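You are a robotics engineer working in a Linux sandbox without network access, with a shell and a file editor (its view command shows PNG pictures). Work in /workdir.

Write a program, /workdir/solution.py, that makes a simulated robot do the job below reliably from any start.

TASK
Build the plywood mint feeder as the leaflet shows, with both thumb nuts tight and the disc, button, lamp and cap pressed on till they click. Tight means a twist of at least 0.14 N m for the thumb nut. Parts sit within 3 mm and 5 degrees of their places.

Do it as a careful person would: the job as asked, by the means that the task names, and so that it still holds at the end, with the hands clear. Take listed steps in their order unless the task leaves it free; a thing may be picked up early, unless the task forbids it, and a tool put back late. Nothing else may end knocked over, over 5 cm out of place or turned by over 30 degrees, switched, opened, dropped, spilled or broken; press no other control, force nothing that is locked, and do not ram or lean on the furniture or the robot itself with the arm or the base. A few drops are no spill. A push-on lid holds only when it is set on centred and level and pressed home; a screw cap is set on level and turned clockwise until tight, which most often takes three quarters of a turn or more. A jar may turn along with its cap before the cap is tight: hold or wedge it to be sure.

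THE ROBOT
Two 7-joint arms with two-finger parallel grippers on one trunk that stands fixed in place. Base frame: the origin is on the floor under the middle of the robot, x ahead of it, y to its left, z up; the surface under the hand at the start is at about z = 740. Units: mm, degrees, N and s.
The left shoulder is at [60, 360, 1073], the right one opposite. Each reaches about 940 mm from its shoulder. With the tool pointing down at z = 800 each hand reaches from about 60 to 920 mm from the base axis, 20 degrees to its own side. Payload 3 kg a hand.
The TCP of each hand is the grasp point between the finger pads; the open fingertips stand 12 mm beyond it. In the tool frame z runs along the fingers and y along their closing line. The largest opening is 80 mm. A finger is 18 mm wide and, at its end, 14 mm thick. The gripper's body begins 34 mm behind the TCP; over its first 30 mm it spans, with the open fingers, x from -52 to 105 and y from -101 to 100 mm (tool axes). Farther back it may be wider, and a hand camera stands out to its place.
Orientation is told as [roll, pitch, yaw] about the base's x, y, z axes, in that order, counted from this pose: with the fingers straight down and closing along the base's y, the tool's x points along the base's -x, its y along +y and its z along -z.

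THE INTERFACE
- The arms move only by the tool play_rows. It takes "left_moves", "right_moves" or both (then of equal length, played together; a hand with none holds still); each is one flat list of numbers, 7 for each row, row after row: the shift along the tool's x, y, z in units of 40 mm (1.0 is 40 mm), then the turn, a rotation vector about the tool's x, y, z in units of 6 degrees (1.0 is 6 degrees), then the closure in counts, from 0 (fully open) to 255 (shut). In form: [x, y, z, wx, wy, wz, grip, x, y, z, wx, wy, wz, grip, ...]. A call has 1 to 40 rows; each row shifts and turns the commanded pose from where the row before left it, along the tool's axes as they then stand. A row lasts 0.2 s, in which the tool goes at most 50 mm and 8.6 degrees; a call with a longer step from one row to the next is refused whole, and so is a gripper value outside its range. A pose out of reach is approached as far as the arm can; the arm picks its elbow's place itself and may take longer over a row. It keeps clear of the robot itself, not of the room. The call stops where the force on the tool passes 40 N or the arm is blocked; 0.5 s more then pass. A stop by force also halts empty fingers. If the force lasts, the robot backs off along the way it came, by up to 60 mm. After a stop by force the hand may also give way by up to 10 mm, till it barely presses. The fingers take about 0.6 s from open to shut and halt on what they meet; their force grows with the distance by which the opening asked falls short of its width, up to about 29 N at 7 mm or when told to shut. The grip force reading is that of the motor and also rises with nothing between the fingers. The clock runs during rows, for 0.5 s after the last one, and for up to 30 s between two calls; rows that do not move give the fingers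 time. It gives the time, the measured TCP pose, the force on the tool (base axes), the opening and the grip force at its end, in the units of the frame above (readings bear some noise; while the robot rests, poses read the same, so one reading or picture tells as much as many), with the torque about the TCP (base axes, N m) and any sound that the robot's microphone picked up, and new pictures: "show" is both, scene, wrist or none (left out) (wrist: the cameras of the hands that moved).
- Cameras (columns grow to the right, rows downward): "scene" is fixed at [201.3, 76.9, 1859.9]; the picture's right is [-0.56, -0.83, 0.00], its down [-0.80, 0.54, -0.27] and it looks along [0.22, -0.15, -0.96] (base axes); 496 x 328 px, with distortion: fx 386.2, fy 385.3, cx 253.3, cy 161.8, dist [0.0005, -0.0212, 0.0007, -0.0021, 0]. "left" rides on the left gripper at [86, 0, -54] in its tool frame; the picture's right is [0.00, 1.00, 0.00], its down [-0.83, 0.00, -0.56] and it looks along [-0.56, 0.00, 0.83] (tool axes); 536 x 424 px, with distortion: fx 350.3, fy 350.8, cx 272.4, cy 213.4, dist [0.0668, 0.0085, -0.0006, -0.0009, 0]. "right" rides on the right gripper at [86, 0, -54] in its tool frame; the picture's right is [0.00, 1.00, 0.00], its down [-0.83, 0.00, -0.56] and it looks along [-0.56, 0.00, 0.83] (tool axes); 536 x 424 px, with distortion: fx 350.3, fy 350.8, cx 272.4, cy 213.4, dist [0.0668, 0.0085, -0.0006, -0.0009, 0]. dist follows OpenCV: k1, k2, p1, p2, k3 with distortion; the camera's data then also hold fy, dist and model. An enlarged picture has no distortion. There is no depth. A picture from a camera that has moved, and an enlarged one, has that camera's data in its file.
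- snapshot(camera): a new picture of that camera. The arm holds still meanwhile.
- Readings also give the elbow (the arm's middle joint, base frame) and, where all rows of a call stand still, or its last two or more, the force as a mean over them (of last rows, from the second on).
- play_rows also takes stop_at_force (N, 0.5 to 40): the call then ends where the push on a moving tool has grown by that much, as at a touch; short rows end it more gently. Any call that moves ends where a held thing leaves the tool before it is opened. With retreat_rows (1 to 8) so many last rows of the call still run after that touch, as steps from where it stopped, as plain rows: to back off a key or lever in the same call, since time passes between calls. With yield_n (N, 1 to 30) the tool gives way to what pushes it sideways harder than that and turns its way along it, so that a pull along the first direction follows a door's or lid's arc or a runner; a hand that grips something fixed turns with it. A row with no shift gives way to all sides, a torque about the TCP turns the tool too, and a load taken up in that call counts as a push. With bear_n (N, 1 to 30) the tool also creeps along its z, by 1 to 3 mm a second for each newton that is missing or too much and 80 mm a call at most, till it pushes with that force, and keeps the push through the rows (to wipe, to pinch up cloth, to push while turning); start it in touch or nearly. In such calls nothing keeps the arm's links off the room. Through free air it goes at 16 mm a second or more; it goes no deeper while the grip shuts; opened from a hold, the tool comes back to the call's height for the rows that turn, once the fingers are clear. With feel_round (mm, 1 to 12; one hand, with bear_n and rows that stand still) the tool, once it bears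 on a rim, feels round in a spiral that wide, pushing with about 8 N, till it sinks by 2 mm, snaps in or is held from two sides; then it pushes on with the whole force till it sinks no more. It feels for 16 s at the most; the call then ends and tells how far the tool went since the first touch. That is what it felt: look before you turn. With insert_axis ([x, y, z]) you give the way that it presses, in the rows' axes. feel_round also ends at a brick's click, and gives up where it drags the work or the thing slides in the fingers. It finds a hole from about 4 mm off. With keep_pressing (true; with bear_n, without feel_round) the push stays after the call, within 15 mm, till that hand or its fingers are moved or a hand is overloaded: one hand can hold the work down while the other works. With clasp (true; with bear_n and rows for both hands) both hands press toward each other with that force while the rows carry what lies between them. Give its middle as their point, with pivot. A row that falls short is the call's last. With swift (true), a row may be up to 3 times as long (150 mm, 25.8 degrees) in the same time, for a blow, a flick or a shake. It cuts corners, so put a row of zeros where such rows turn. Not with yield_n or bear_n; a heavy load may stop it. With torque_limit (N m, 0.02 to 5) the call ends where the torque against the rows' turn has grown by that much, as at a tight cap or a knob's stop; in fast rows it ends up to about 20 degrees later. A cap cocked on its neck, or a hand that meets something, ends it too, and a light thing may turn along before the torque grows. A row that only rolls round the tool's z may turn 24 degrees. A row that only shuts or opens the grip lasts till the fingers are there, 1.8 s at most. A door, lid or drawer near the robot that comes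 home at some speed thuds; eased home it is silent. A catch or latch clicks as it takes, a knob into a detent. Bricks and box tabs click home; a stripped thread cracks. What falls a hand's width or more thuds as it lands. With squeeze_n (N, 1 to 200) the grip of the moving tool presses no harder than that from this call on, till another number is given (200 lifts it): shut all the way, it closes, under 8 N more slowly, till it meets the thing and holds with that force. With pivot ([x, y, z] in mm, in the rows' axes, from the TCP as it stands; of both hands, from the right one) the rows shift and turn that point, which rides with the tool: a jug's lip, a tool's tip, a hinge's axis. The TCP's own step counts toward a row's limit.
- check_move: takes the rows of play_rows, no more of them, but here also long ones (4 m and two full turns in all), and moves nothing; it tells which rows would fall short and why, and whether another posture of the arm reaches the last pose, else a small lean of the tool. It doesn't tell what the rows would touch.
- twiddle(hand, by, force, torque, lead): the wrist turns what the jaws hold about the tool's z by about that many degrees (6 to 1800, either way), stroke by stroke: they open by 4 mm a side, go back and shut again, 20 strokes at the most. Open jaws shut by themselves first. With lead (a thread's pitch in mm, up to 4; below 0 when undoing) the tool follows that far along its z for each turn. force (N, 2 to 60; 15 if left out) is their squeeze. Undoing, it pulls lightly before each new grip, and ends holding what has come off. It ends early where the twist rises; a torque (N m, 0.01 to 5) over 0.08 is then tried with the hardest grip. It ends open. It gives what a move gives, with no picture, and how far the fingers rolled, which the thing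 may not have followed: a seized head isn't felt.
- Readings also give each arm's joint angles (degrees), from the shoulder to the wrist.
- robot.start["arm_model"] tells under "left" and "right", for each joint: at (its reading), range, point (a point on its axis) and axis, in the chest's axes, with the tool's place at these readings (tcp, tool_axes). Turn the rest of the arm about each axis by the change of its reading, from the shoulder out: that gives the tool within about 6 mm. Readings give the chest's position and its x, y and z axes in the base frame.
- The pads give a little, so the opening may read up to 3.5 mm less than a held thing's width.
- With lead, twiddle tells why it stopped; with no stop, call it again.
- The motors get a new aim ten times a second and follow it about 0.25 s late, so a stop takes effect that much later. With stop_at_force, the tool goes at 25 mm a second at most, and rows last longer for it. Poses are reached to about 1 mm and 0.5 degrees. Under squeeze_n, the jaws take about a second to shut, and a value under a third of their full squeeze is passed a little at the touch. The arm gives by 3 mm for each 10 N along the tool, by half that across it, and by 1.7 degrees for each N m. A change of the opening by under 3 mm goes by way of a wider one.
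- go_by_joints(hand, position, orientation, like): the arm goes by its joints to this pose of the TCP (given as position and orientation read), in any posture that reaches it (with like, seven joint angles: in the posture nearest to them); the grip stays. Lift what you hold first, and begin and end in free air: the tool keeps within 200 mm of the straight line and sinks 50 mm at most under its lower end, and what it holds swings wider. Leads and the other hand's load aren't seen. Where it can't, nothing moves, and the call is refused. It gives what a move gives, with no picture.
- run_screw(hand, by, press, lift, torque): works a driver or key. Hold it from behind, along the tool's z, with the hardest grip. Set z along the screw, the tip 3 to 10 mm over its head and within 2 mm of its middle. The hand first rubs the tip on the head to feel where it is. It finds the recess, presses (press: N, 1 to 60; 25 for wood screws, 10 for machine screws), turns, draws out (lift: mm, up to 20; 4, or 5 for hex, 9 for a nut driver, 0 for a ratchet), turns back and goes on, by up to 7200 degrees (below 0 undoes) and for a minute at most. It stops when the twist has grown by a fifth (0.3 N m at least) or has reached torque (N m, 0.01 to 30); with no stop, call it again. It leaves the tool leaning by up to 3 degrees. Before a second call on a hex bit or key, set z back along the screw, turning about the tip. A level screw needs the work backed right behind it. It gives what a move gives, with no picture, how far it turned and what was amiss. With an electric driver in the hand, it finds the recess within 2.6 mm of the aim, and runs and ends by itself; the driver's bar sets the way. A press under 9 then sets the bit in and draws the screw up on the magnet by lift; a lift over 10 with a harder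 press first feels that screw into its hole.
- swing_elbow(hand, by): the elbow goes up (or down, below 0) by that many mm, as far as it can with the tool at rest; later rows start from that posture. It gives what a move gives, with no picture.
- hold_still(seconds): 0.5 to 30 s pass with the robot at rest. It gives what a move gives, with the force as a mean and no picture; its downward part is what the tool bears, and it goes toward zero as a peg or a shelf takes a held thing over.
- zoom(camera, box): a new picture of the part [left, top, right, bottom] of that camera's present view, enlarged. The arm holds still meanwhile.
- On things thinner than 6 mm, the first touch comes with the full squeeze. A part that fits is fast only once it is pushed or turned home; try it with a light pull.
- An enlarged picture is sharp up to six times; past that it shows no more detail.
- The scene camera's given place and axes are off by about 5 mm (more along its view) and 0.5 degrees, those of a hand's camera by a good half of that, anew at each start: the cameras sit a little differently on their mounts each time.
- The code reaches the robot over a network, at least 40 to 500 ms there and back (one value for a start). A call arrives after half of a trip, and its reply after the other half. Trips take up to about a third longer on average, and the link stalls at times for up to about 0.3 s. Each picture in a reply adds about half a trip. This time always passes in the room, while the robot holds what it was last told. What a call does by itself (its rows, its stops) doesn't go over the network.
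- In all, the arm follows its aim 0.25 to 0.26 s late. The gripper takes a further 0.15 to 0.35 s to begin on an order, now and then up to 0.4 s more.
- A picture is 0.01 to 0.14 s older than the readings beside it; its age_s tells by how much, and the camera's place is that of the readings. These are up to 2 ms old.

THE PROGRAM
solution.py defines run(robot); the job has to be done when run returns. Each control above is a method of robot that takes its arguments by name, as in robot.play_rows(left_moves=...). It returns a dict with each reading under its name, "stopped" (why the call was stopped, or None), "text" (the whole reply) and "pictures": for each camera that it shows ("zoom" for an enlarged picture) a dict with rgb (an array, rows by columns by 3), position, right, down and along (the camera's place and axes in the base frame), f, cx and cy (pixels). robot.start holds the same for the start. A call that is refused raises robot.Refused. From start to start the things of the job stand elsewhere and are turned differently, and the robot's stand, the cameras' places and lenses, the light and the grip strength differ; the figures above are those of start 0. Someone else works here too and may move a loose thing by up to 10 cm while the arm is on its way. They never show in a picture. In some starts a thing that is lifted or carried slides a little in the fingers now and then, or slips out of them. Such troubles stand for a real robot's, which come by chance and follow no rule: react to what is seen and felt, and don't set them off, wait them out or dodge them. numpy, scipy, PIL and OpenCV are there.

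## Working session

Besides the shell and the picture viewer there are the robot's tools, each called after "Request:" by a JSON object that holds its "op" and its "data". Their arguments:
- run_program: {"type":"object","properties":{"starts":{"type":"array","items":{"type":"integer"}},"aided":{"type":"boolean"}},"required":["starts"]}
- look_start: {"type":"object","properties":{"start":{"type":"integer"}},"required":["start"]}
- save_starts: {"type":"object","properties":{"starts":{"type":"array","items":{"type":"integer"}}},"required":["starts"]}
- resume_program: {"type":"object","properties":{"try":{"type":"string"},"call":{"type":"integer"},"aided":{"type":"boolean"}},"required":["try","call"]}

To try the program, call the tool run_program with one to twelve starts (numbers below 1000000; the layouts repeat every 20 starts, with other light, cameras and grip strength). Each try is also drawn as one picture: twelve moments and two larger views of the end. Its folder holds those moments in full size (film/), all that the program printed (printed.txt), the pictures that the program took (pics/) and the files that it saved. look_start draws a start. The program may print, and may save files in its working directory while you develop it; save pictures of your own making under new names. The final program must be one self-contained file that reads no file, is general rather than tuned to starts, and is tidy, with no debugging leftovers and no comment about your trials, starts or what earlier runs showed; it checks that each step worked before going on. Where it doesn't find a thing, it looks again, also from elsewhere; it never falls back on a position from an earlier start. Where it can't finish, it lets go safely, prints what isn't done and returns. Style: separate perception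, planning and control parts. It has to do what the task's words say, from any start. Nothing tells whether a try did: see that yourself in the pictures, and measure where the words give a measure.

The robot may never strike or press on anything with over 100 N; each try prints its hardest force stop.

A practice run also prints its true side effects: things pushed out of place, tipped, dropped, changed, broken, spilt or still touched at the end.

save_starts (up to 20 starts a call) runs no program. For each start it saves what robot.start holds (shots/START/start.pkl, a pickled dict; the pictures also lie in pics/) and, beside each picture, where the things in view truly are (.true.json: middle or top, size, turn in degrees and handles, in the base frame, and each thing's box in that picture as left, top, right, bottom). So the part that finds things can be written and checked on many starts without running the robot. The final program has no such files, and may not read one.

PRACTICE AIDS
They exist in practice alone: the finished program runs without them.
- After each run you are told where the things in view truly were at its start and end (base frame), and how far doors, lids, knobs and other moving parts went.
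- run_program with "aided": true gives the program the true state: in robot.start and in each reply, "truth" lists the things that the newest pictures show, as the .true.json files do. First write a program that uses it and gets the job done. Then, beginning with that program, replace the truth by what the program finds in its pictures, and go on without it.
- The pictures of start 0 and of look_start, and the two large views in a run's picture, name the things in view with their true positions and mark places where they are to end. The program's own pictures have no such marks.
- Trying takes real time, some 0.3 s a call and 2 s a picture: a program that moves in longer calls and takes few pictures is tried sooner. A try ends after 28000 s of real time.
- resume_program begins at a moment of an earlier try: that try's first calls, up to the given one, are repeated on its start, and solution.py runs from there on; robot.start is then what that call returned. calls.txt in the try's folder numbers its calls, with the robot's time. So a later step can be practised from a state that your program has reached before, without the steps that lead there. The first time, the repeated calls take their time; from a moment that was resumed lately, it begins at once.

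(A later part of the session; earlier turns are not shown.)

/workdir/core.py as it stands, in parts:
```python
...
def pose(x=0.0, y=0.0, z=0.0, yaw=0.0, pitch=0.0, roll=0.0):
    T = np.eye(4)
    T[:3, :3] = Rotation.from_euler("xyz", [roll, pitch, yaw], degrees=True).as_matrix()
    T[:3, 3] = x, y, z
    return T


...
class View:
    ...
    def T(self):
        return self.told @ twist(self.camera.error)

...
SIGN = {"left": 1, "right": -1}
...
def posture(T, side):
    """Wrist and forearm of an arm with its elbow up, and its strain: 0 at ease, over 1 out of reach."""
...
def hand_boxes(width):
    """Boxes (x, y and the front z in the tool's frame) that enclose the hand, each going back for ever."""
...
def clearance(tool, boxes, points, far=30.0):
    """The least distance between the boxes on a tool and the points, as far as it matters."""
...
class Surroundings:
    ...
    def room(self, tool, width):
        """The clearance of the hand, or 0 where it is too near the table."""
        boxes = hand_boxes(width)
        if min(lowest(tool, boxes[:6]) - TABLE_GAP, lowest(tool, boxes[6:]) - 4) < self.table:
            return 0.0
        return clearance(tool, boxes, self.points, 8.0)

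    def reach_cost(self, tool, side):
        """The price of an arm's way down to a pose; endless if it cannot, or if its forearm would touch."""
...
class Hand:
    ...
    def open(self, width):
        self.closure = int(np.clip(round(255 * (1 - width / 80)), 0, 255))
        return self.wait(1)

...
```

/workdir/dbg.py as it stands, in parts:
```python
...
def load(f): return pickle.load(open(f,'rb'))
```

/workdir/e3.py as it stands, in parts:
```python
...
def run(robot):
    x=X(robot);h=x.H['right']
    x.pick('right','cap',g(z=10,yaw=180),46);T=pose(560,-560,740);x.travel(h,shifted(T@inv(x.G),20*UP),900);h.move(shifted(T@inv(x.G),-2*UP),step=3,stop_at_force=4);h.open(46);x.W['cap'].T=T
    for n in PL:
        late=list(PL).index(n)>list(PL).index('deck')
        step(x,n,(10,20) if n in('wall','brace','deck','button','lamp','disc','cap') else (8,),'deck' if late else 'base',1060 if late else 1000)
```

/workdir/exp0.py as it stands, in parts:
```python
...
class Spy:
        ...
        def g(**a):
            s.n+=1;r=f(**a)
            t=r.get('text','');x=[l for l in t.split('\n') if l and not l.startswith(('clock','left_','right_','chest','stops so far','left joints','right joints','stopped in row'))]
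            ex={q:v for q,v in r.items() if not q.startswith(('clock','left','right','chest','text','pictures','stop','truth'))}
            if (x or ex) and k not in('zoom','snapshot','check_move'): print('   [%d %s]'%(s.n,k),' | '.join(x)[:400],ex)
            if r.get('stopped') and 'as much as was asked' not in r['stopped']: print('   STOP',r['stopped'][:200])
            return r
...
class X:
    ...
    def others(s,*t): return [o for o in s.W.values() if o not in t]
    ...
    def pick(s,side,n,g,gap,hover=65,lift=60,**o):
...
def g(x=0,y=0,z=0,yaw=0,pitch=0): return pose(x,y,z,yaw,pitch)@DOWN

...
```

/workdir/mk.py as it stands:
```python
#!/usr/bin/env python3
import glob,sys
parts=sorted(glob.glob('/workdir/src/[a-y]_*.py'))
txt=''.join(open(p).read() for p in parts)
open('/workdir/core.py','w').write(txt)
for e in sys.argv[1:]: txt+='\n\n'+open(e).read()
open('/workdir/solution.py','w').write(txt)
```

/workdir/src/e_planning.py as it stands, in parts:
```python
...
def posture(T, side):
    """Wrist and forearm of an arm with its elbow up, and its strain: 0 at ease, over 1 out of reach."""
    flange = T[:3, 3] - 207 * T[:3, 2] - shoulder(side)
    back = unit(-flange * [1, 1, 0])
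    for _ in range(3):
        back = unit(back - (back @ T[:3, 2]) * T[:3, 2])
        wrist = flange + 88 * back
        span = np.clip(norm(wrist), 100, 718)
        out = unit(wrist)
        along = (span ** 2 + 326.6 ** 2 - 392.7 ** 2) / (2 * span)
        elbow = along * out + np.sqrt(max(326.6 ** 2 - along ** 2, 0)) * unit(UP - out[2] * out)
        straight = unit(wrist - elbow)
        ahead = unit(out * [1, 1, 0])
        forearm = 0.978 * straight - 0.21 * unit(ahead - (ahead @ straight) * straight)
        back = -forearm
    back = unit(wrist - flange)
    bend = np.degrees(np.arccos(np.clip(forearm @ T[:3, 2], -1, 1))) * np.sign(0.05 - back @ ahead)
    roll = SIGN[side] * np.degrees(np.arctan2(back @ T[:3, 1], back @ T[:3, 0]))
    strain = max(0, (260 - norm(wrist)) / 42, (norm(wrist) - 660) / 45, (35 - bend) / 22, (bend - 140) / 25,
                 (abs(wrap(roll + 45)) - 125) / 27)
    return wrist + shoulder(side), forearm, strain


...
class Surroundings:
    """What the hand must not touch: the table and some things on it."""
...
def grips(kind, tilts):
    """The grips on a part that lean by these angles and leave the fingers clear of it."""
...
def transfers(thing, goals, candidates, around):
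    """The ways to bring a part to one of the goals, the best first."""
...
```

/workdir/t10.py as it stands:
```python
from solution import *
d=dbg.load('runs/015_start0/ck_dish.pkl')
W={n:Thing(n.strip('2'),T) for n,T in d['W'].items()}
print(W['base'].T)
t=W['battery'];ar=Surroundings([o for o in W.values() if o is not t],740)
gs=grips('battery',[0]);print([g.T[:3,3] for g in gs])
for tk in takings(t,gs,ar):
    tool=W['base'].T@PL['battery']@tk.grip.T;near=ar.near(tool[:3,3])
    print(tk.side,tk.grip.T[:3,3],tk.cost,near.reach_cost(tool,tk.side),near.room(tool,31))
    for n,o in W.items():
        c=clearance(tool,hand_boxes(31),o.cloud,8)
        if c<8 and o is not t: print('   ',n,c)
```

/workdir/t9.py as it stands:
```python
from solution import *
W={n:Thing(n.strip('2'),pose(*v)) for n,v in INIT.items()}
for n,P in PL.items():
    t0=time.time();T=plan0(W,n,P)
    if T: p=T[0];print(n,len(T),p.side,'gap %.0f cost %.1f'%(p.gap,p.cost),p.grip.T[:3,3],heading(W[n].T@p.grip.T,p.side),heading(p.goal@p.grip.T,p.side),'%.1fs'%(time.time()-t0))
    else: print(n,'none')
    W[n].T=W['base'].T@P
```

```bash
cd /workdir && cat >> t10.py <<'EOF'
near=ar.near(t.T[:3,3]);print(t.T)
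for g_ in gs:
    tool=t.T@g_.T;print(tool[:3,3],[near.reach_cost(tool,s) for s in SIGN],posture(tool,'left'),near.room(tool,31),{n:clearance(tool,hand_boxes(31),o.cloud,8) for n,o in W.items() if clearance(tool,hand_boxes(31),o.cloud,8)<8})
EOF
python3 t10.py; python3 t9.py
```

```text
[[ -0.06   1.    -0.   480.42]
 [ -1.    -0.06   0.   -38.95]
 [  0.     0.     1.   739.57]
 [  0.     0.     0.     1.  ]]
[array([ 0. ,  1.5, 14.5]), array([ 0. ,  1.5, 14.5]), array([ 0. ,  1.5, 17.5]), array([ 0. ,  1.5, 17.5]), array([ 0. ,  1.5, 20. ]), array([ 0. ,  1.5, 20. ])]
[[ -0.07  -1.     0.   523.3 ]
 [  1.    -0.07   0.   308.1 ]
 [  0.     0.     1.   740.  ]
 [  0.     0.     0.     1.  ]]
[521.8 308.  754.5] [inf, inf] (array([434.36, 317.84, 961.5 ]), array([ 0.21, -0.02, -0.98]), np.float64(1.0370853861310243)) 8.0 {'battery': np.float32(2.5)}
[521.8 308.  754.5] [inf, inf] (array([434.36, 317.84, 961.5 ]), array([ 0.21, -0.02, -0.98]), np.float64(1.0370853861310243)) 8.0 {'battery': np.float32(2.5)}
[521.8 308.  757.5] [inf, inf] (array([434.36, 317.84, 964.5 ]), array([ 0.22, -0.02, -0.98]), np.float64(1.020417909943717)) 8.0 {'battery': np.float32(2.5)}
[521.8 308.  757.5] [inf, inf] (array([434.36, 317.84, 964.5 ]), array([ 0.22, -0.02, -0.98]), np.float64(1.020417909943717)) 8.0 {'battery': np.float32(2.5)}
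[521.8 308.  760. ] [inf, inf] (array([434.36, 317.84, 967.  ]), array([ 0.22, -0.03, -0.97]), np.float64(1.0064158857931267)) 8.0 {'battery': np.float32(2.5)}
[521.8 308.  760. ] [inf, inf] (array([434.36, 317.84, 967.  ]), array([ 0.22, -0.03, -0.97]), np.float64(1.0064158857931267)) 8.0 {'battery': np.float32(2.5)}
dish 759 left gap 64 cost 3.4 [ 0.   0.  21.5] [-0.  0.  0.] [-213.68    0.      0.  ] 2.6s
battery none
board 4 right gap 80 cost 5.1 [-1.  0. 10.] [168.9   0.    0. ] [176.32   0.     0.  ] 0.3s
wall2 72 right gap 18 cost 3.3 [ 0.  0. 66.] [0. 0. 0.] [-3.68  0.    0.  ] 0.4s
wall 52 right gap 18 cost 2.8 [ 0.  0. 66.] [0. 0. 0.] [-3.68  0.    0.  ] 0.3s
brace2 9 right gap 18 cost 4.1 [ 0.  0. 28.] [90.  0.  0.] [86.32  0.    0.  ] 0.3s
brace 9 right gap 18 cost 4.7 [ 0.  0. 28.] [90.  0.  0.] [86.32  0.    0.  ] 0.2s
plate 18 right gap 54 cost 5.6 [41.25  0.    7.  ] [0. 0. 0.] [176.32   0.     0.  ] 0.3s
servo 1 right gap 32 cost 6.0 [-2.2   0.   42.71] [29.4  0.  15. ] [86.32  0.   15.  ] 0.4s
deck 24 left gap 17 cost 3.6 [ 26. -57.  33.] [-65.48   0.     0.  ] [-69.16   0.     0.  ] 0.4s
button 140 right gap 28 cost 3.6 [ 0.   0.  36.5] [135.   0.   0.] [41.32  0.    0.  ] 0.8s
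lamp 210 left gap 28 cost 4.0 [ 0.   0.  34.5] [-120.    0.    0.] [-213.68    0.      0.  ] 0.5s
disc 70 left gap 34 cost 2.4 [ 0.  0. 19.] [-115.7    0.     0. ] [-93.68   0.     0.  ] 1.7s
spacer 94 right gap 25 cost 5.4 [-0.67  0.39 20.9 ] [-30.  -0. -15.] [176.32  -0.   -15.  ] 9.9s
spacer2 348 left gap 25 cost 3.3 [ 0.  0. 21.] [0. 0. 0.] [26.32  0.    0.  ] 1.4s
bridge 3 left gap 70 cost 4.9 [  0.  -40.   12.5] [-0.  0.  0.] [-93.68   0.     0.  ] 0.5s
nut 300 right gap 32 cost 3.4 [ 0.   0.  17.5] [135.   0.   0.] [41.32  0.    0.  ] 1.4s
nut2 402 right gap 32 cost 5.7 [ 2.2   0.   17.21] [ 0.  0. 15.] [116.32  -0.    15.  ] 2.1s
tube 630 right gap 40 cost 1.9 [ 0.  0. 71.] [-0.  0.  0.] [-33.68   0.     0.  ] 1.8s
cap none
```

```bash
cd /workdir && cat t8.py; python3 - <<'EOF'
import dbg,numpy as np
st=dbg.load('shots/0/start.pkl')
for s in('left','right'):
    m=st['arm_model'][s]
    for k,v in m.items():
        if k=='joints':
            for j in v: print(j)
        else: print(k,v)
print([k for k in st])
EOF
grep -n "out of reach" -r runs/01*/printed.txt | cut -c1-400 | head
```

```text
from t4 import *
Sv=load('runs/007_start20/survey.pkl')
Cs={s:Camera(Sv[0],s) for s in SIGN}
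for c in Cs.values(): c.error=np.array([0,0,5.,0,0,0])
def ray(p,uv):
    K=np.array([[p['f'],0,p['cx']],[0,p['fy'],p['cy']],[0,0,1]]);n=cv2.undistortPoints(np.float32([[uv]]),K,np.array(p['dist']))[0,0];T=picture_pose(p);return T[:3,3],T[:3,:3]@[*n,1]
def onz(p,uv,z=742): o,d=ray(p,uv);return o+d*(z-o[2])/d[2]
p=Sv[1]['pictures']['right'];a,b=onz(p,(87,199)),onz(p,(444,217));print(a,b,norm(a-b));e=unit(b-a);n=np.array([e[1],-e[0],0])
def onp(p,uv,c): o,d=ray(p,uv);X=o+d*((c-o)@e)/(d@e);return (X-c)@n,X[2]-740
print(onp(p,(0,342),a),onp(p,(535,348),b),onp(Sv[0]['pictures']['left'],(188,423),b),(onz(Sv[0]['pictures']['left'],(223,355))-b)@n)
sc=load('shots/0/start.pkl')['pictures']['scene'];print(onp(sc,(112,38),b),onz(sc,(157,126)))
at [13.84, 10.61, 4.68, 108.09, -0.98, 61.33, 18.93]
range [[-164.0, 164.0], [-99.0, 99.0], [-164.0, 164.0], [6.0, 174.0], [-164.0, 164.0], [-33.0, 179.0], [-209.0, 119.0]]
point [[60.0, 360.0, 0.0], [60.0, 360.0, 0.0], [116.5, 346.1, 310.6], [193.4, 320.2, 295.4], [550.0, 199.5, 183.6], [550.0, 199.5, 183.6], [633.3, 171.0, 76.6]]
axis [[0.0, 0.0, -1.0], [0.2392, 0.971, 0.0], [-0.1788, 0.044, -0.9829], [0.3162, 0.9486, -0.015], [-0.8301, 0.2843, 0.4798], [0.3241, 0.946, 0.0], [0.0, 0.0, 1.0]]
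slides [False, False, False, False, False, False, False]
tcp [633.3, 171.0, -23.4]
tool_axes [[-1.0, -0.0004, 0.0], [-0.0004, 1.0, 0.0], [0.0, 0.0, -1.0]]
at [3.12, -13.38, 4.21, 140.42, 1.22, 52.93, 6.46]
range [[-164.0, 164.0], [-99.0, 99.0], [-164.0, 164.0], [6.0, 174.0], [-164.0, 164.0], [-33.0, 179.0], [-209.0, 119.0]]
point [[60.0, -360.0, 0.0], [60.0, -360.0, 0.0], [-13.0, -364.0, 307.4], [66.6, -353.6, 326.5], [420.2, -311.7, 160.8], [420.2, -311.7, 160.8], [507.7, -301.7, 53.8]]
axis [[0.0, 0.0, 1.0], [-0.0544, 0.9985, 0.0], [-0.2311, -0.0126, 0.9729], [-0.1255, 0.9919, -0.017], [0.7928, 0.09, -0.6027], [-0.1128, 0.9936, 0.0], [0.0001, 0.0, -1.0]]
slides [False, False, False, False, False, False, False]
tcp [507.7, -301.7, -46.2]
tool_axes [[-1.0, -0.0003, 0.0], [-0.0003, 1.0, 0.0], [0.0001, 0.0, -1.0]]
['stopped', 'text', 'clock', 'left_position', 'left_orientation', 'left_contact_force', 'left_moment', 'left_width', 'left_gripper_force', 'left_joint angles', 'left_elbow', 'right_position', 'right_orientation', 'right_contact_force', 'right_moment', 'right_width', 'right_gripper_force', 'right_joint angles', 'right_elbow', 'chest position', 'chest axes', 'pictures', 'arm_model']
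runs/012_start0/printed.txt:4:   [259 play_rows] right hand out of reach, approached as far as the arm can: row 12 (row 12: the arm would meet the other arm; short by 4.0 mm and 1.0 degrees) {'right hand out of reach, approached as far as the arm can': 'row 12 (row 12: the arm would meet the other arm; short by 4.0 mm and 1.0 degrees)', "right joints allow a turn about the tool's z of": [120.0, -2
runs/012_start0/printed.txt:8:   [262 play_rows] right hand out of reach, approached as far as the arm can: row 1 (row 1: the arm would meet the other arm; short by 10.0 mm and 1.0 degrees) {'right hand out of reach, approached as far as the arm can': 'row 1 (row 1: the arm would meet the other arm; short by 10.0 mm and 1.0 degrees)', "right joints allow a turn about the tool's z of": [120.0, -240
runs/012_start0/printed.txt:19:   [271 play_rows] right hand out of reach, approached as far as the arm can: row 4 (row 4: the arm would meet the other arm; short by 41.0 mm and 0.0 degrees) {'right hand out of reach, approached as far as the arm can': 'row 4 (row 4: the arm would meet the other arm; short by 41.0 mm and 0.0 degrees)', "right joints allow a turn about the tool's z of": [130.0, -10
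runs/012_start0/printed.txt:109:   [341 play_rows] right hand out of reach, approached as far as the arm can: row 3 (row 3: joint 4 at its end (1 is at the shoulder); short by 18.0 mm and 0.0 degrees) {'right hand out of reach, approached as far as the arm can': 'row 3 (row 3: joint 4 at its end (1 is at the shoulder); short by 18.0 mm and 0.0 degrees)', "right joints allow a turn about the tool's
runs/012_start0/printed.txt:110:   [342 play_rows] right hand out of reach, approached as far as the arm can: row 1 (row 1: joint 4 at its end (1 is at the shoulder); short by 7.0 mm and 0.0 degrees) {'right hand out of reach, approached as far as the arm can': 'row 1 (row 1: joint 4 at its end (1 is at the shoulder); short by 7.0 mm and 0.0 degrees)', "right joints allow a turn about the tool's z
runs/012_start0/printed.txt:111:   [343 play_rows] right hand out of reach, approached as far as the arm can: row 1 (row 1: joint 4 at its end (1 is at the shoulder); short by 8.0 mm and 0.0 degrees) {'right hand out of reach, approached as far as the arm can': 'row 1 (row 1: joint 4 at its end (1 is at the shoulder); short by 8.0 mm and 0.0 degrees)', "right joints allow a turn about the tool's z
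runs/012_start0/printed.txt:112:   [344 play_rows] right hand out of reach, approached as far as the arm can: row 1 (row 1: joint 4 at its end (1 is at the shoulder); short by 8.0 mm and 0.0 degrees) {'right hand out of reach, approached as far as the arm can': 'row 1 (row 1: joint 4 at its end (1 is at the shoulder); short by 8.0 mm and 0.0 degrees)', "right joints allow a turn about the tool's z
runs/012_start0/printed.txt:113:   [345 play_rows] right hand out of reach, approached as far as the arm can: row 1 (row 1: joint 4 at its end (1 is at the shoulder); short by 8.0 mm and 0.0 degrees) {'right hand out of reach, approached as far as the arm can': 'row 1 (row 1: joint 4 at its end (1 is at the shoulder); short by 8.0 mm and 0.0 degrees)', "right joints allow a turn about the tool's z
runs/012_start0/printed.txt:116:   [347 play_rows] right hand out of reach, approached as far as the arm can: row 2 (row 2: joint 4 at its end (1 is at the shoulder); short by 6.0 mm and 0.0 degrees) {'right hand out of reach, approached as far as the arm can': 'row 2 (row 2: joint 4 at its end (1 is at the shoulder); short by 6.0 mm and 0.0 degrees)', "right joints allow a turn about the tool's z
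```

```bash
cd /workdir && sed -i 's|(35 - bend) / 22|(10 - bend) / 35|' src/e_planning.py && python3 - <<'EOF'
s=open('/workdir/e3.py').read()
s=s.replace("""x.pick('right','cap',g(z=10,yaw=180),46);T=pose(560,-560,740);""","""t=x.W['cap'];p=[p for p in transfers(t,[pose(560,-560,740,a) for a in range(0,360,30)],grips('cap',[0]),Surroundings(x.others(t),740)) if p.side=='right'][0];x.pick('right','cap',p.grip.T,p.gap);T=p.goal;""")
open('/workdir/e3.py','w').write(s)
EOF
python3 mk.py exp0.py e3.py; sed -i 's/^for n,P in PL/W["cap"].T=pose(560,-560,740)\nfor n,P in PL/' t9.py; python3 t9.py
```

```text
dish 759 left gap 64 cost 2.3 [ 0.   0.  21.5] [-0.  0.  0.] [-93.68   0.     0.  ] 3.1s
battery 2 left gap 38 cost 2.7 [ 0.   1.5 20. ] [-176.    0.    0.] [-3.68  0.    0.  ] 0.1s
board 4 left gap 80 cost 3.6 [-1.  0. 10.] [-191.1    0.     0. ] [-183.68    0.      0.  ] 0.3s
wall2 72 left gap 18 cost 1.4 [ 0.  0. 66.] [0. 0. 0.] [-3.68  0.    0.  ] 0.5s
wall 72 left gap 18 cost 1.4 [ 0.  0. 66.] [0. 0. 0.] [-3.68  0.    0.  ] 0.5s
brace2 27 left gap 18 cost 2.7 [ 0.  0. 28.] [-90.   0.   0.] [-93.68   0.     0.  ] 0.6s
brace 9 right gap 18 cost 3.8 [ 0.  0. 28.] [90.  0.  0.] [86.32  0.    0.  ] 0.2s
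plate 60 left gap 54 cost 1.9 [ 0.  0. 10.] [-90.   0.   0.] [-93.68   0.     0.  ] 0.6s
servo 2 right gap 32 cost 2.4 [ 0.  0. 43.] [29.4  0.   0. ] [86.32  0.    0.  ] 0.1s
deck 33 right gap 17 cost 1.3 [26. 57. 33.] [65.48  0.    0.  ] [61.8  0.   0. ] 0.5s
button 140 right gap 28 cost 2.0 [ 0.   0.  36.5] [135.   0.   0.] [41.32  0.    0.  ] 0.8s
lamp 210 left gap 28 cost 3.2 [ 0.   0.  34.5] [0. 0. 0.] [-93.68   0.     0.  ] 0.6s
disc 70 left gap 34 cost 1.7 [ 0.  0. 19.] [-115.7    0.     0. ] [-93.68   0.     0.  ] 2.0s
spacer 128 right gap 25 cost 3.5 [-0.67  0.39 20.9 ] [-30.  -0. -15.] [176.32  -0.   -15.  ] 9.0s
spacer2 726 left gap 25 cost 1.4 [ 0.  0. 21.] [0. 0. 0.] [26.32  0.    0.  ] 1.5s
bridge 12 left gap 70 cost 3.5 [  0.  -40.   12.5] [-0.  0.  0.] [-93.68   0.     0.  ] 0.6s
nut 300 right gap 32 cost 2.1 [ 0.   0.  17.5] [135.   0.   0.] [41.32  0.    0.  ] 0.9s
nut2 420 right gap 32 cost 3.4 [ 0.   0.  17.5] [0. 0. 0.] [-33.68   0.     0.  ] 0.4s
tube 630 right gap 40 cost 1.3 [ 0.  0. 71.] [-0.  0.  0.] [-33.68   0.     0.  ] 1.6s
cap 400 right gap 46 cost 1.9 [ 0.  0. 13.] [0. 0. 0.] [-3.68  0.    0.  ] 0.5s
```

Request:
{"op": "run_program", "data": {"starts": [0]}}

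```text
start 0: the program ran to its end; ended at 1187 s after 547 calls; force stops 0; side effects: none; picture: runs/016_start0/film.png
truly, at the start (base frame, mm): feeder base middle [480.0, -39.0, 751.0], turned -94.0 degrees; side wall middle [370.0, 175.0, 790.0], turned -90.0 degrees; cross brace middle [338.0, 305.0, 758.0], turned -90.0 degrees; side wall middle [370.0, 125.0, 790.0], turned -90.0 degrees; cross brace middle [382.0, 305.0, 758.0], turned -90.0 degrees; servo plate middle [460.0, 305.0, 759.0], turned -90.0 degrees; controller board middle [489.0, 151.0, 756.0], turned -101.0 degrees; block battery middle [523.0, 308.0, 749.0], turned 94.0 degrees; catch dish middle [624.0, -5.0, 750.0], turned -93.0 degrees; hopper bridge middle [332.0, -40.0, 759.0], turned 0.0 degrees; feeder deck middle [385.0, -290.0, 785.0], turned -90.0 degrees; servo middle [455.0, -451.0, 766.0], turned -151.0 degrees; spacer middle [649.0, -254.0, 752.0], turned 100.0 degrees; spacer middle [289.0, -85.0, 752.0], turned 11.0 degrees; hopper tube middle [628.0, -367.0, 782.0], turned 48.0 degrees; start button middle [632.0, -434.0, 756.0], turned -32.0 degrees
truly, at the end (base frame, mm): feeder base middle [480.0, -39.0, 751.0], turned -94.0 degrees; side wall middle [484.0, 11.0, 791.0], turned -94.0 degrees; side wall middle [477.0, -89.0, 791.0], turned -94.0 degrees; hopper bridge middle [479.0, -64.0, 866.0], turned -94.0 degrees; feeder deck middle [481.0, -39.0, 855.0], turned -94.0 degrees; spacer middle [536.0, -69.0, 850.0], turned -54.0 degrees; spacer middle [422.0, -61.0, 850.0], turned 40.0 degrees; hopper tube middle [485.0, -60.0, 905.0], turned 9.0 degrees; start button middle [454.0, -110.0, 836.0], turned -126.0 degrees; pilot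 lamp middle [497.0, -113.0, 836.0], turned 22.0 degrees; thumb nut middle [422.0, -61.0, 876.0], turned 162.0 degrees; thumb nut middle [536.0, -69.0, 876.0], turned 87.0 degrees; pocket disc middle [481.0, -29.0, 848.0], turned -94.0 degrees; hopper cap middle [474.0, -102.0, 851.0], turned 76.0 degrees; leaflet middle [790.0, -144.0, 873.0], turned -93.0 degrees
[485 twiddle] fingers rolled: 720.0 | strokes: 5 {'fingers rolled': 720.0, 'strokes': 5}

left_elbow: [-131.8, 580.8, 1216.3]
right_position: [421.9, -60.1, 887.2]
right_orientation: [-0.3, -1.4, -34.8]
right_contact_force: [0.3, -0.3, 0.2]
right_mean force: [0.17, -0.1, 0.08]
right_moment: [0.03, 0.03, -0.01]
right_width: 31.3
right_gripper_force: 0.1
right_joint angles: [-57.7, -35.1, 100.9, 139.7, 50.1, 45.2, 40.1]
right_elbow: [26.8, -153.1, 1323.7]
chest position: [0.1, 0.2, 1073.1]
chest axes: [[1.0, 0.0, 0.0], [0.0, 1.0, 0.0], [0.0, 0.0, 1.0]]
fingers rolled: 720.0
strokes: 5
   twiddled above 0.61 side [-0.94  0.88] rot [ 0.59 -1.36  0.77] F [ 0.3 -0.3  0.2] M [ 0.03  0.03 -0.01] w 31.3
  placed nut2 [-0.32  0.17  0.32 -0.45 -0.3   0.  ] q0.87
CK nut2 490
== tube right [ 0.  0. 71.] gap 39.9
tube seen [-0.3 -0.3 -0.  -0.  -0.  -0. ] q0.95
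  shut w 26.7 F [-0.1  0.6  0.4] M [ 0.02  0.02 -0.01] gf 28.8 off [ 0.54  0.2   0.06 -0.    0.   -0.  ]
  lifted w 27.2 F [ 0.9  0.5 -0.5] M [0.   0.01 0.03]
  in hand [-0.11 -0.21  0.37 -0.17 -0.54  0.  ] q0.87
  deck [ 0.45  0.1  -0.01  0.   -0.   -0.32] q0.98
CK tube_h 506
   settled False 4 above 27.89 side [0.41 0.17] rot [-0.07  0.16 -0.26] F [-0.2  0.1 -0.4] M [ 0.02  0.02 -0.01] w 27.2
   down above 24.09 side [ 0.59 -0.57] rot [-0.07  0.16 -0.26] F [ 0.4  0.5 -0.1] M [-0.04 -0.01 -0.01] w 27.2
   press 8 above 24.09 side [ 0.53 -0.29] rot [ 0.03  0.16 -0.26] F [ 0.  -0.4  0.4] M [-0.03  0.   -0.01] w 27.2
  placed tube [-1.38  0.62 -0.28 -0.75 -0.52  0.  ] q0.11
CK tube 518
== cap right [ 0.  0. 13.] gap 45.9
cap seen [-0.47 -0.71 -0.    0.    0.    0.  ] q0.99
  shut w 33.0 F [-0.9  0.4 -0.1] M [0.02 0.01 0.02] gf 28.8 off [-0.14  0.37 -0.18 -0.1   0.2   0.2 ]
  lifted w 33.0 F [ 0.6 -0.5  0.2] M [-0.01 -0.02  0.01]
  travel off [-3.31 -4.2  -0.37 -0.11 -0.2   0.35] None
  in hand [ 0.18 -0.19  0.23  0.16 -1.62 -0.  ] q0.97
  deck [-0.35  0.62 -0.05  0.   -0.    0.04] q0.93
CK cap_h 534
   settled False 4 above 12.69 side [0.11 0.32] rot [ 0.15 -0.23 -0.01] F [-1.1 -1.8 10.5] M [ 0.1  -0.06  0.02] w 33.0
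   down above 12.29 side [-0.15  0.49] rot [ 0.35 -0.33 -0.01] F [-0.4 -0.7  1.9] M [ 0.03 -0.01  0.  ] w 33.1
   press 10 above 12.29 side [0.24 0.71] rot [ 0.55 -0.13 -0.01] F [-0.2  0.2  2.9] M [ 0.04 -0.01  0.01] w 33.1
   press 20 above 9.49 side [-0.96 -0.23] rot [ 0.45 -0.23  0.09] F [ 0.9 -0.1 17.9] M [-0.03 -0.18  0.03] w 33.1
  placed cap [-0.27  0.24 -0.62 -0.09  0.05  0.  ] q0.05
CK cap 547
```

```bash
cd /workdir && grep -v "^left_\|^right_\|^chest\|^fingers\|^strokes\|^$\|stopped in row\|^clock\|joints allow" runs/016_start0/printed.txt | cut -c1-260 | sed -n '1,400p' | awk '/== dish/,/CK nut2 /' | grep -v "lifted\|shut w\|^CK.*_h"
```

```text
== dish left [ 0.   0.  21.5] gap 63.8
dish seen [ 0.    0.09 -0.   -0.   -0.    0.  ] q0.90
  in hand [ 0.05 -0.31  0.69  0.03  0.43  0.  ] q0.84
  base [-0.48 -0.08 -0.18  0.   -0.    0.05] q0.89
   settled True 3 above 8.51 side [-0.21  0.33] rot [-0.06  0.03  0.07] F [-0.2  0.5  0. ] M [ 0.01  0.01 -0.04] w 51.1
   down above -0.09 side [-0.67 -0.14] rot [0.04 0.03 0.07] F [-0.4 -0.9  1.1] M [-0.01  0.02  0.01] w 51.1
   press 8 above -0.19 side [-0.75  0.17] rot [ 0.03  0.03 -0.43] F [0.1 0.1 0.9] M [-0.03  0.01 -0.03] w 51.1
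  placed dish [ 0.35 -0.85 -0.1   0.03 -0.26  0.  ] q0.75
CK dish 38
== battery left [ 0.   1.5 20. ] gap 38
battery seen [ 0.54 -0.57 -0.    0.    0.   -0.08] q0.63
  in hand [-1.04 -0.29  1.63 -0.28 -0.22 -0.07] q0.71
  base [ 0.84  0.01 -0.07 -0.    0.    0.02] q0.84
   settled True 1 above 7.94 side [ 0.18 -0.33] rot [ 0.02 -0.12 -0.09] F [ 0.5 -0.2 -0.4] M [ 0.    0.01 -0.01] w 25.8
   down above -0.46 side [0.18 0.21] rot [-0.28  0.38 -0.09] F [0.4 0.2 0.4] M [ 0.    0.   -0.03] w 25.8
   press 8 above -0.66 side [-0.49  0.65] rot [-0.08 -0.02 -0.19] F [-0.1  0.1 -0.1] M [-0.01 -0.02  0.01] w 25.8
  placed battery [-1.33 -1.86 -0.77 -1.13  0.17  0.28] q0.78
CK battery 62
== board left [-1.  0. 10.] gap 80
board seen [-0.76  0.21 -0.    0.   -0.    0.06] q0.66
  in hand [-0.71 -0.34  0.22  0.65  0.2   0.09] q0.62
  base [-0.74  0.24 -0.06 -0.   -0.   -0.05] q0.66
   settled False 4 above 8.46 side [ 0.11 -0.31] rot [0.15 0.3  0.34] F [-0.8  0.1  0.5] M [-0.01 -0.01  0.  ] w 69.0
   down above 5.06 side [ 0.12 -0.45] rot [0.15 0.3  0.34] F [-0.1  0.3  0.1] M [0.   0.   0.02] w 69.0
   press 8 above 0.16 side [ 0.46 -0.12] rot [0.05 0.3  0.34] F [-1.1  0.8  1.2] M [-0.06  0.05 -0.03] w 69.0
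  placed board [ 0.17  0.44 -0.12  0.14 -0.15 -0.26] q0.84
CK board 88
== wall2 left [ 0.  0. 66.] gap 18
wall2 seen [ 0.29  0.17  0.   -0.   -0.    0.05] q0.68
  in hand [-0.51 -0.29  0.9  -0.13  0.01 -0.15] q0.98
  base [ 0.74  0.32 -0.15  0.   -0.   -0.14] q0.97
   settled True 2 above 11.98 side [-0.11 -0.28] rot [-0.13  0.01 -0.35] F [ 0.4 -0.7 -0.3] M [-0.03 -0.01  0.01] w 5.8
   down above 0.18 side [ 0.3  -0.08] rot [-0.23  0.01  0.15] F [ 0.8 -0.5  0.1] M [ 0.02 -0.04  0.  ] w 5.8
   press 8 above 0.18 side [ 0.3  -0.08] rot [-0.23  0.01  0.15] F [-0.3  0.1  0.7] M [ 0.   -0.03  0.02] w 5.8
  placed wall2 [-0.2  -0.46  0.68 -0.18 -0.05 -0.16] q0.94
CK wall2 111
== wall left [ 0.  0. 66.] gap 18
wall seen [ 0.22  0.32  0.   -0.   -0.    0.09] q0.96
  in hand [-0.25 -0.3   0.3  -0.25  0.05 -0.2 ] q0.97
  base [-0.26 -0.32 -0.01  0.   -0.    0.08] q0.92
   settled False 4 above 11.24 side [-0.4  0.3] rot [-0.25  0.16 -0.22] F [ 0.1  0.4 -1.5] M [ 0.01 -0.01  0.04] w 5.4
   down above -0.06 side [-0.51  0.15] rot [ 0.35  0.06 -0.12] F [-0.1  0.6  0.5] M [-0.01  0.05 -0.01] w 5.4
   press 10 above -0.16 side [-0.21  0.13] rot [ 0.35 -0.04 -0.12] F [-0.3 -0.9  0.5] M [-0.02  0.02  0.02] w 5.4
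   press 20 above -0.36 side [-0.14 -0.37] rot [ 0.05 -0.04 -0.12] F [0.2 0.7 1.6] M [ 0.03 -0.03  0.01] w 5.4
  placed wall [ 0.5   0.09  0.98 -0.11 -0.07 -0.05] q0.93
CK wall 139
== brace2 left [ 0.  0. 28.] gap 18
brace2 seen [-2.74 -0.42  0.    0.    0.    0.17] q0.90
  in hand [-2.43 -0.4   0.12 -0.04 -1.12 -0.04] q0.93
  base [-0.57 -0.04  0.36 -0.   -0.   -0.  ] q0.86
   settled False 4 above 33.16 side [ 0.11 -0.25] rot [ 0.17  0.09 -0.16] F [-0.5  0.1  0.8] M [0.02 0.   0.01] w 5.6
   down above 0.76 side [-0.61 -0.02] rot [-0.04 -0.31  0.34] F [0.2 0.2 0.1] M [-0.05  0.04  0.02] w 5.6
   press 8 above 0.36 side [-0.34 -0.34] rot [-0.34 -0.42  0.44] F [-0.3  0.1  0.7] M [-0.04  0.03 -0.01] w 5.6
  placed brace2 [ 0.67 -0.21  0.04  0.11  0.13 -0.56] q0.96
CK brace2 164
== brace right [ 0.  0. 28.] gap 18
  travel off [ 3.2   0.34  2.12  0.2  -0.   -0.3 ] None
brace seen [ 2.06  0.21  0.    0.   -0.   -0.1 ] q0.60
  in hand [-2.03 -0.11 -0.45  0.04 -0.24 -0.22] q0.92
  base [ 0.72  0.4  -0.    0.   -0.   -0.1 ] q0.91
   settled False 4 above 32.75 side [1.13 0.33] rot [ 0.03 -0.15  0.06] F [-0.3 -0.5  0. ] M [-0.01 -0.01  0.02] w 5.0
   down above 0.25 side [-0.74 -0.07] rot [ 0.03 -0.15  0.06] F [ 0.3 -0.5  0.3] M [ 0.02 -0.01  0.01] w 5.0
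   press 10 above 0.25 side [-1.66 -0.3 ] rot [ 0.03 -0.15  0.06] F [ 0.5 -1.3  0.1] M [ 0.05  0.   -0.01] w 5.0
   press 20 above 0.25 side [-1.35 -0.12] rot [ 0.03 -0.15  0.06] F [-0.1  1.   0. ] M [0.02 0.   0.  ] w 5.0
  placed brace [-1.19 -0.13  0.12  0.05 -0.2  -0.18] q0.97
CK brace 191
== plate left [ 0.  0. 10.] gap 54.2
  travel off [-2.49 -1.18 -2.4   0.1  -0.2  -0.3 ] None
plate seen [-0.53 -0.39 -0.    0.    0.    0.1 ] q0.89
  in hand [-0.27 -0.38  0.6   0.1  -0.07  0.35] q0.95
  base [-1.   -0.51 -0.07 -0.   -0.   -0.09] q0.67
   settled True 1 above 21.35 side [0.07 0.04] rot [-0.1  -0.37 -0.06] F [ 0.8  0.2 -0.7] M [-0.01  0.    0.03] w 41.4
   down above 0.45 side [-0.34  0.33] rot [ 0.   -0.17 -0.06] F [ 0.4 -0.3 -0.1] M [0.   0.03 0.02] w 41.4
   press 8 above 0.45 side [-0.24  0.33] rot [ 0.1  -0.17 -0.06] F [-0.7 -0.3  0.4] M [ 0.01 -0.02 -0.03] w 41.4
  placed plate [ 0.69 -0.32  0.1   0.13 -0.08 -0.17] q0.90
CK plate 217
== servo right [ 0.  0. 43.] gap 31.6
servo seen [ 0.13 -0.26 -0.    0.    0.   -0.28] q0.84
  in hand [-0.02 -0.22  0.15 -0.08 -1.23  0.46] q0.83
  base [ 1.03  0.35 -0.04  0.    0.    0.13] q0.63
   settled True 2 above 29.95 side [ 0.68 -0.24] rot [ 0.03  0.07 -0.22] F [-0.2  0.3  0.3] M [ 0.01 -0.01  0.01] w 19.2
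   down above 0.85 side [0.39 0.48] rot [ 0.12 -0.23  0.19] F [-0.6 -0.8  1. ] M [0.03 0.01 0.02] w 19.2
   press 8 above 0.85 side [ 0.14 -0.5 ] rot [ 0.12 -0.23  0.19] F [-0.7 -0.5  1.4] M [ 0.01 -0.01  0.01] w 19.2
  placed servo [ 0.69  0.24  0.91  0.18 -0.78 -0.07] q0.92
CK servo 244
== deck right [26. 57. 33.] gap 16.7
deck seen [-0.23  0.24 -0.    0.   -0.    0.08] q0.89
  in hand [ 0.87 -0.24 -0.2   0.29 -0.25  0.96] q0.94
  base [-0.1   0.34  0.    0.    0.    0.09] q1.00
   settled False 4 above 9.41 side [-0.33 -0.21] rot [-0.11  0.45  0.16] F [-0.5  0.4 -1.9] M [-0.04 -0.08 -0.02] w 4.2
   down above 0.21 side [-0.41 -0.12] rot [ 0.09 -0.05 -0.34] F [-0.1 -0.4 -0.3] M [-0.06 -0.07  0.  ] w 4.2
   press 10 above 0.11 side [-0.32 -0.17] rot [ 0.09 -0.15 -0.34] F [-0.4  1.   0.7] M [ 0.   -0.07  0.03] w 4.2
   press 20 above 0.01 side [-1.71 -0.47] rot [ 0.19 -0.25 -0.45] F [-3.2 -0.7 19.3] M [-0.05  0.12  0.01] w 4.2
  placed deck [-0.66  0.58  0.65  0.06 -0.06 -0.12] q0.95
CK deck 273
== button right [ 0.   0.  36.5] gap 28.2
button seen [ 0.07 -0.03 -0.   -0.    0.    0.  ] q0.69
  in hand [ 0.87 -0.14  0.17  0.44 -2.75  0.  ] q0.80
  deck [-0.56  0.32  0.64  0.    0.   -0.07] q0.91
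   settled True 0 above 20.47 side [0.73 0.39] rot [ 0.04 -0.05  0.06] F [-0.4  0.9  0.3] M [ 0.   -0.02  0.01] w 15.0
   [291 play_rows] heard: snap {'heard': 'snap'}
   down above 0.27 side [-0.65  0.55] rot [ 0.13 -0.15  0.16] F [-0.6 -0.5  0.3] M [ 0.02 -0.06  0.02] w 15.0
   press 10 above -0.13 side [-0.38  0.53] rot [ 0.23 -0.15  0.16] F [-0.8 -0.4  1.6] M [-0.04 -0.12  0.01] w 15.0
   press 20 above -0.93 side [-0.71  0.4 ] rot [0.13 0.05 0.16] F [-0.6 -1.5  2. ] M [-0.1  -0.03  0.01] w 15.1
  placed button [-0.41  0.08  0.3   0.82  1.03 -0.  ] q0.87
CK button 298
== lamp left [ 0.   0.  34.5] gap 28.2
lamp seen [-0.86 -0.13  0.    0.   -0.    0.  ] q0.62
  in hand [ 1.81 -0.21 -0.3   1.1  -3.65  0.  ] q0.82
  deck [-0.11 -0.61 -0.28  0.   -0.    0.12] q0.94
   settled True 1 above 20.57 side [0.97 0.35] rot [ 0.09 -0.05  0.11] F [ 0.3 -0.6  0.2] M [0.01 0.01 0.  ] w 15.1
   [316 play_rows] heard: snap {'heard': 'snap'}
   down above 0.37 side [-1.21  0.02] rot [ 0.2  -0.15  0.11] F [-0.3 -1.1  0.7] M [-0.01  0.07  0.  ] w 15.0
   press 10 above -0.13 side [-2.33  0.18] rot [ 0.13  0.16 -0.39] F [-1.8  0.2  1.2] M [-0.07  0.08  0.02] w 15.1
   press 20 above -1.53 side [-5.12  0.23] rot [-0.08  0.05 -0.29] F [-3.9 -2.6 16.5] M [ 0.08  0.15 -0.01] w 15.1
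  placed lamp [-0.85 -0.92  1.69 -0.04  0.65 -0.  ] q0.82
CK lamp 323
== disc left [ 0.  0. 19.] gap 33.9
disc seen [-0.24 -0.29 -0.01 -0.    0.   -1.2 ] q0.87
  in hand [-0.59 -0.37  0.66 -0.12  0.04 -0.12] q0.91
  deck [ 0.26 -0.45 -0.11 -0.   -0.   -0.4 ] q0.98
   settled False 4 above 10.57 side [-0.23  0.18] rot [ 0.08 -0.25 -0.34] F [ 0.1  0.6 -0.2] M [-0.02 -0.02  0.  ] w 21.2
   [342 play_rows] heard: snap {'heard': 'snap'}
   down above 0.37 side [-0.22  0.3 ] rot [-0.22  0.15  0.15] F [1.1 0.1 0.4] M [0.   0.   0.02] w 21.2
   press 10 above 0.27 side [-0.2  0.6] rot [0.08 0.05 0.15] F [-0.3 -0.7  1.2] M [-0.03 -0.02  0.  ] w 21.2
   press 20 above -0.53 side [-0.89  0.75] rot [ 0.08 -0.05  0.26] F [-0.5  0.2  1.9] M [-0.04  0.01  0.  ] w 21.1
  placed disc [ 0.52  0.29 -0.03 -0.    0.03 -0.18] q0.95
CK disc 349
== spacer right [-0.67  0.39 20.9 ] gap 24.9
  travel off [ 0.75 -1.83 -2.97 -0.2  -0.1  -0.  ] None
spacer seen [-0.18 -0.15 -0.   -0.   -0.   -0.  ] q0.97
  in hand [-0.3  -0.24  0.06  0.62  0.12 -0.  ] q0.79
  deck [ 0.09  0.53  0.33 -0.   -0.    0.04] q0.94
   settled False 4 above 41.91 side [-10.95   0.23] rot [-0.42 -0.08 -0.18] F [-0.7  0.2  0.2] M [ 0.01 -0.01  0.01] w 12.4
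   down above 0.21 side [-0.36 -0.19] rot [-0.05  0.02  0.11] F [ 0.  -0.3  0.3] M [0.02 0.03 0.01] w 12.4
   press 8 above 0.21 side [-0.37 -0.29] rot [-0.05  0.02  0.11] F [ 0.1  0.2 -0.1] M [-0.02  0.02 -0.05] w 12.4
  placed spacer [ 1.11 -0.34 -0.18  0.27  0.5  -0.  ] q0.79
CK spacer 377
== spacer2 left [ 0.  0. 21.] gap 24.9
spacer2 seen [-0.12 -0.56 -0.    0.   -0.    0.  ] q0.72
  in hand [-0.96 -0.3  -0.24 -0.06  1.66  0.  ] q0.96
  deck [ 0.35 -0.21 -0.14  0.    0.    0.07] q0.88
   settled False 4 above 42.35 side [-1.63 -0.25] rot [-0.06 -0.24  0.29] F [-0.3 -0.5  0. ] M [-0.01 -0.01  0.  ] w 12.0
   down above -0.55 side [ 0.42 -0.03] rot [ 0.03  0.06 -0.11] F [1.1 0.7 0.2] M [-0.01 -0.02  0.  ] w 11.9
   press 8 above -0.75 side [ 0.78 -0.74] rot [-0.07  0.06 -0.01] F [0.7 0.3 0.5] M [-0.04  0.   -0.03] w 11.9
  placed spacer2 [ 0.6  -0.86 -0.51 -0.01 -1.14 -0.  ] q0.63
CK spacer2 406
== bridge left [  0.  -40.   12.5] gap 70
bridge seen [-0.62 -0.1  -0.   -0.    0.    0.14] q0.93
  in hand [-0.19  0.31  0.04  0.42 -0.13 -0.33] q0.96
  deck [-0.09 -0.26  0.09  0.   -0.    0.05] q0.93
   settled True 0 above 16.72 side [-0.12  0.34] rot [ 0.12 -0.13 -0.19] F [-1.1 -0.8 -0.3] M [ 0.01  0.   -0.03] w 56.4
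   down above -0.48 side [-0.77  0.06] rot [-0.18  0.27 -0.09] F [-0.5 -0.3  0.1] M [-0.04  0.   -0.01] w 56.4
   press 8 above -0.48 side [-0.74  0.46] rot [-0.18  0.27 -0.09] F [-0.1 -0.4  0.2] M [ 0.01  0.   -0.01] w 56.4
  placed bridge [-0.42  0.5  -0.04 -0.09 -0.54 -0.03] q0.93
CK bridge 430
== nut right [ 0.   0.  17.5] gap 31.6
nut seen [-0.17  0.25  0.   -0.    0.    0.  ] q0.89
  in hand [ 0.71 -0.18  0.64 -0.02  0.18  0.  ] q0.94
  deck [ 0.5   0.61 -0.04 -0.   -0.   -0.05] q0.97
   settled True 1 above 11.65 side [ 0.   -0.02] rot [ 0.07  0.08 -0.11] F [ 0.2 -0.3  0.3] M [ 0.   -0.03  0.01] w 18.8
   down above 5.05 side [-0.03  0.2 ] rot [ 0.07  0.08 -0.11] F [-0.3  0.1  0.2] M [ 0.04  0.04 -0.02] w 18.7
   press 8 above 4.95 side [-0.79  0.46] rot [ 0.07  0.08 -0.11] F [-0.4 -0.6  0.9] M [ 0.02 -0.04  0.02] w 18.7
   [452 twiddle] fingers rolled: 720.0 | strokes: 6 {'fingers rolled': 720.0, 'strokes': 6}
eft_elbow: [-131.8, 580.8, 1216.3]
   twiddled above 4.45 side [-0.67  2.16] rot [-0.13 -0.72  0.59] F [ 0.5 -0.3 -0.6] M [ 0.01 -0.01  0.04] w 31.1
   [453 twiddle] fingers rolled: 720.0 | strokes: 6 {'fingers rolled': 720.0, 'strokes': 6}
ft_elbow: [-131.8, 580.8, 1216.3]
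   twiddled above 3.85 side [-0.33  1.  ] rot [ 0.18 -1.32  0.89] F [-0.3 -0.4 -0.5] M [-0.01  0.02 -0.02] w 30.9
   [454 twiddle] fingers rolled: 720.0 | strokes: 6 {'fingers rolled': 720.0, 'strokes': 6}
eft_elbow: [-131.8, 580.8, 1216.3]
   twiddled above 3.75 side [-0.51  1.37] rot [-0.01 -1.62  1.09] F [ 0.  -0.6  0.1] M [-0.01  0.01  0.01] w 30.0
  placed nut [-0.64 -1.12  0.88 -0.03 -0.29  0.  ] q0.82
CK nut 459
== nut2 right [ 0.   0.  17.5] gap 31.6
nut2 seen [-0.03 -0.62  0.   -0.    0.    0.  ] q0.90
  in hand [-0.77 -0.15 -0.06  0.28  0.03  0.  ] q0.96
  deck [-0.97 -0.92  0.24  0.    0.   -0.12] q0.83
   settled False 4 above 11.11 side [-0.34  0.76] rot [0.18 0.14 0.07] F [-0.5 -0.4 -0.5] M [0.03 0.04 0.02] w 18.7
   down above 4.21 side [-0.42  0.78] rot [-0.32 -0.36  0.06] F [0.9 0.1 0.2] M [0.   0.03 0.  ] w 18.7
   press 8 above 4.21 side [-0.42  0.78] rot [-0.32 -0.36  0.06] F [ 0.2 -0.5  0.9] M [0.02 0.04 0.02] w 18.7
   [483 twiddle] fingers rolled: 720.0 | strokes: 5 {'fingers rolled': 720.0, 'strokes': 5}
0]
   twiddled above 3.91 side [-0.27  1.89] rot [-0.12 -0.67  0.26] F [ 0.6  0.6 -0.7] M [0.04 0.   0.02] w 31.3
   [484 twiddle] fingers rolled: 720.0 | strokes: 5 {'fingers rolled': 720.0, 'strokes': 5}
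 1.0]
   twiddled above 2.11 side [-0.02  1.35] rot [ 0.08 -1.17  0.26] F [0.1 0.2 0. ] M [0.01 0.02 0.  ] w 31.3
   [485 twiddle] fingers rolled: 720.0 | strokes: 5 {'fingers rolled': 720.0, 'strokes': 5}
   twiddled above 0.61 side [-0.94  0.88] rot [ 0.59 -1.36  0.77] F [ 0.3 -0.3  0.2] M [ 0.03  0.03 -0.01] w 31.3
  placed nut2 [-0.32  0.17  0.32 -0.45 -0.3   0.  ] q0.87
CK nut2 490
```

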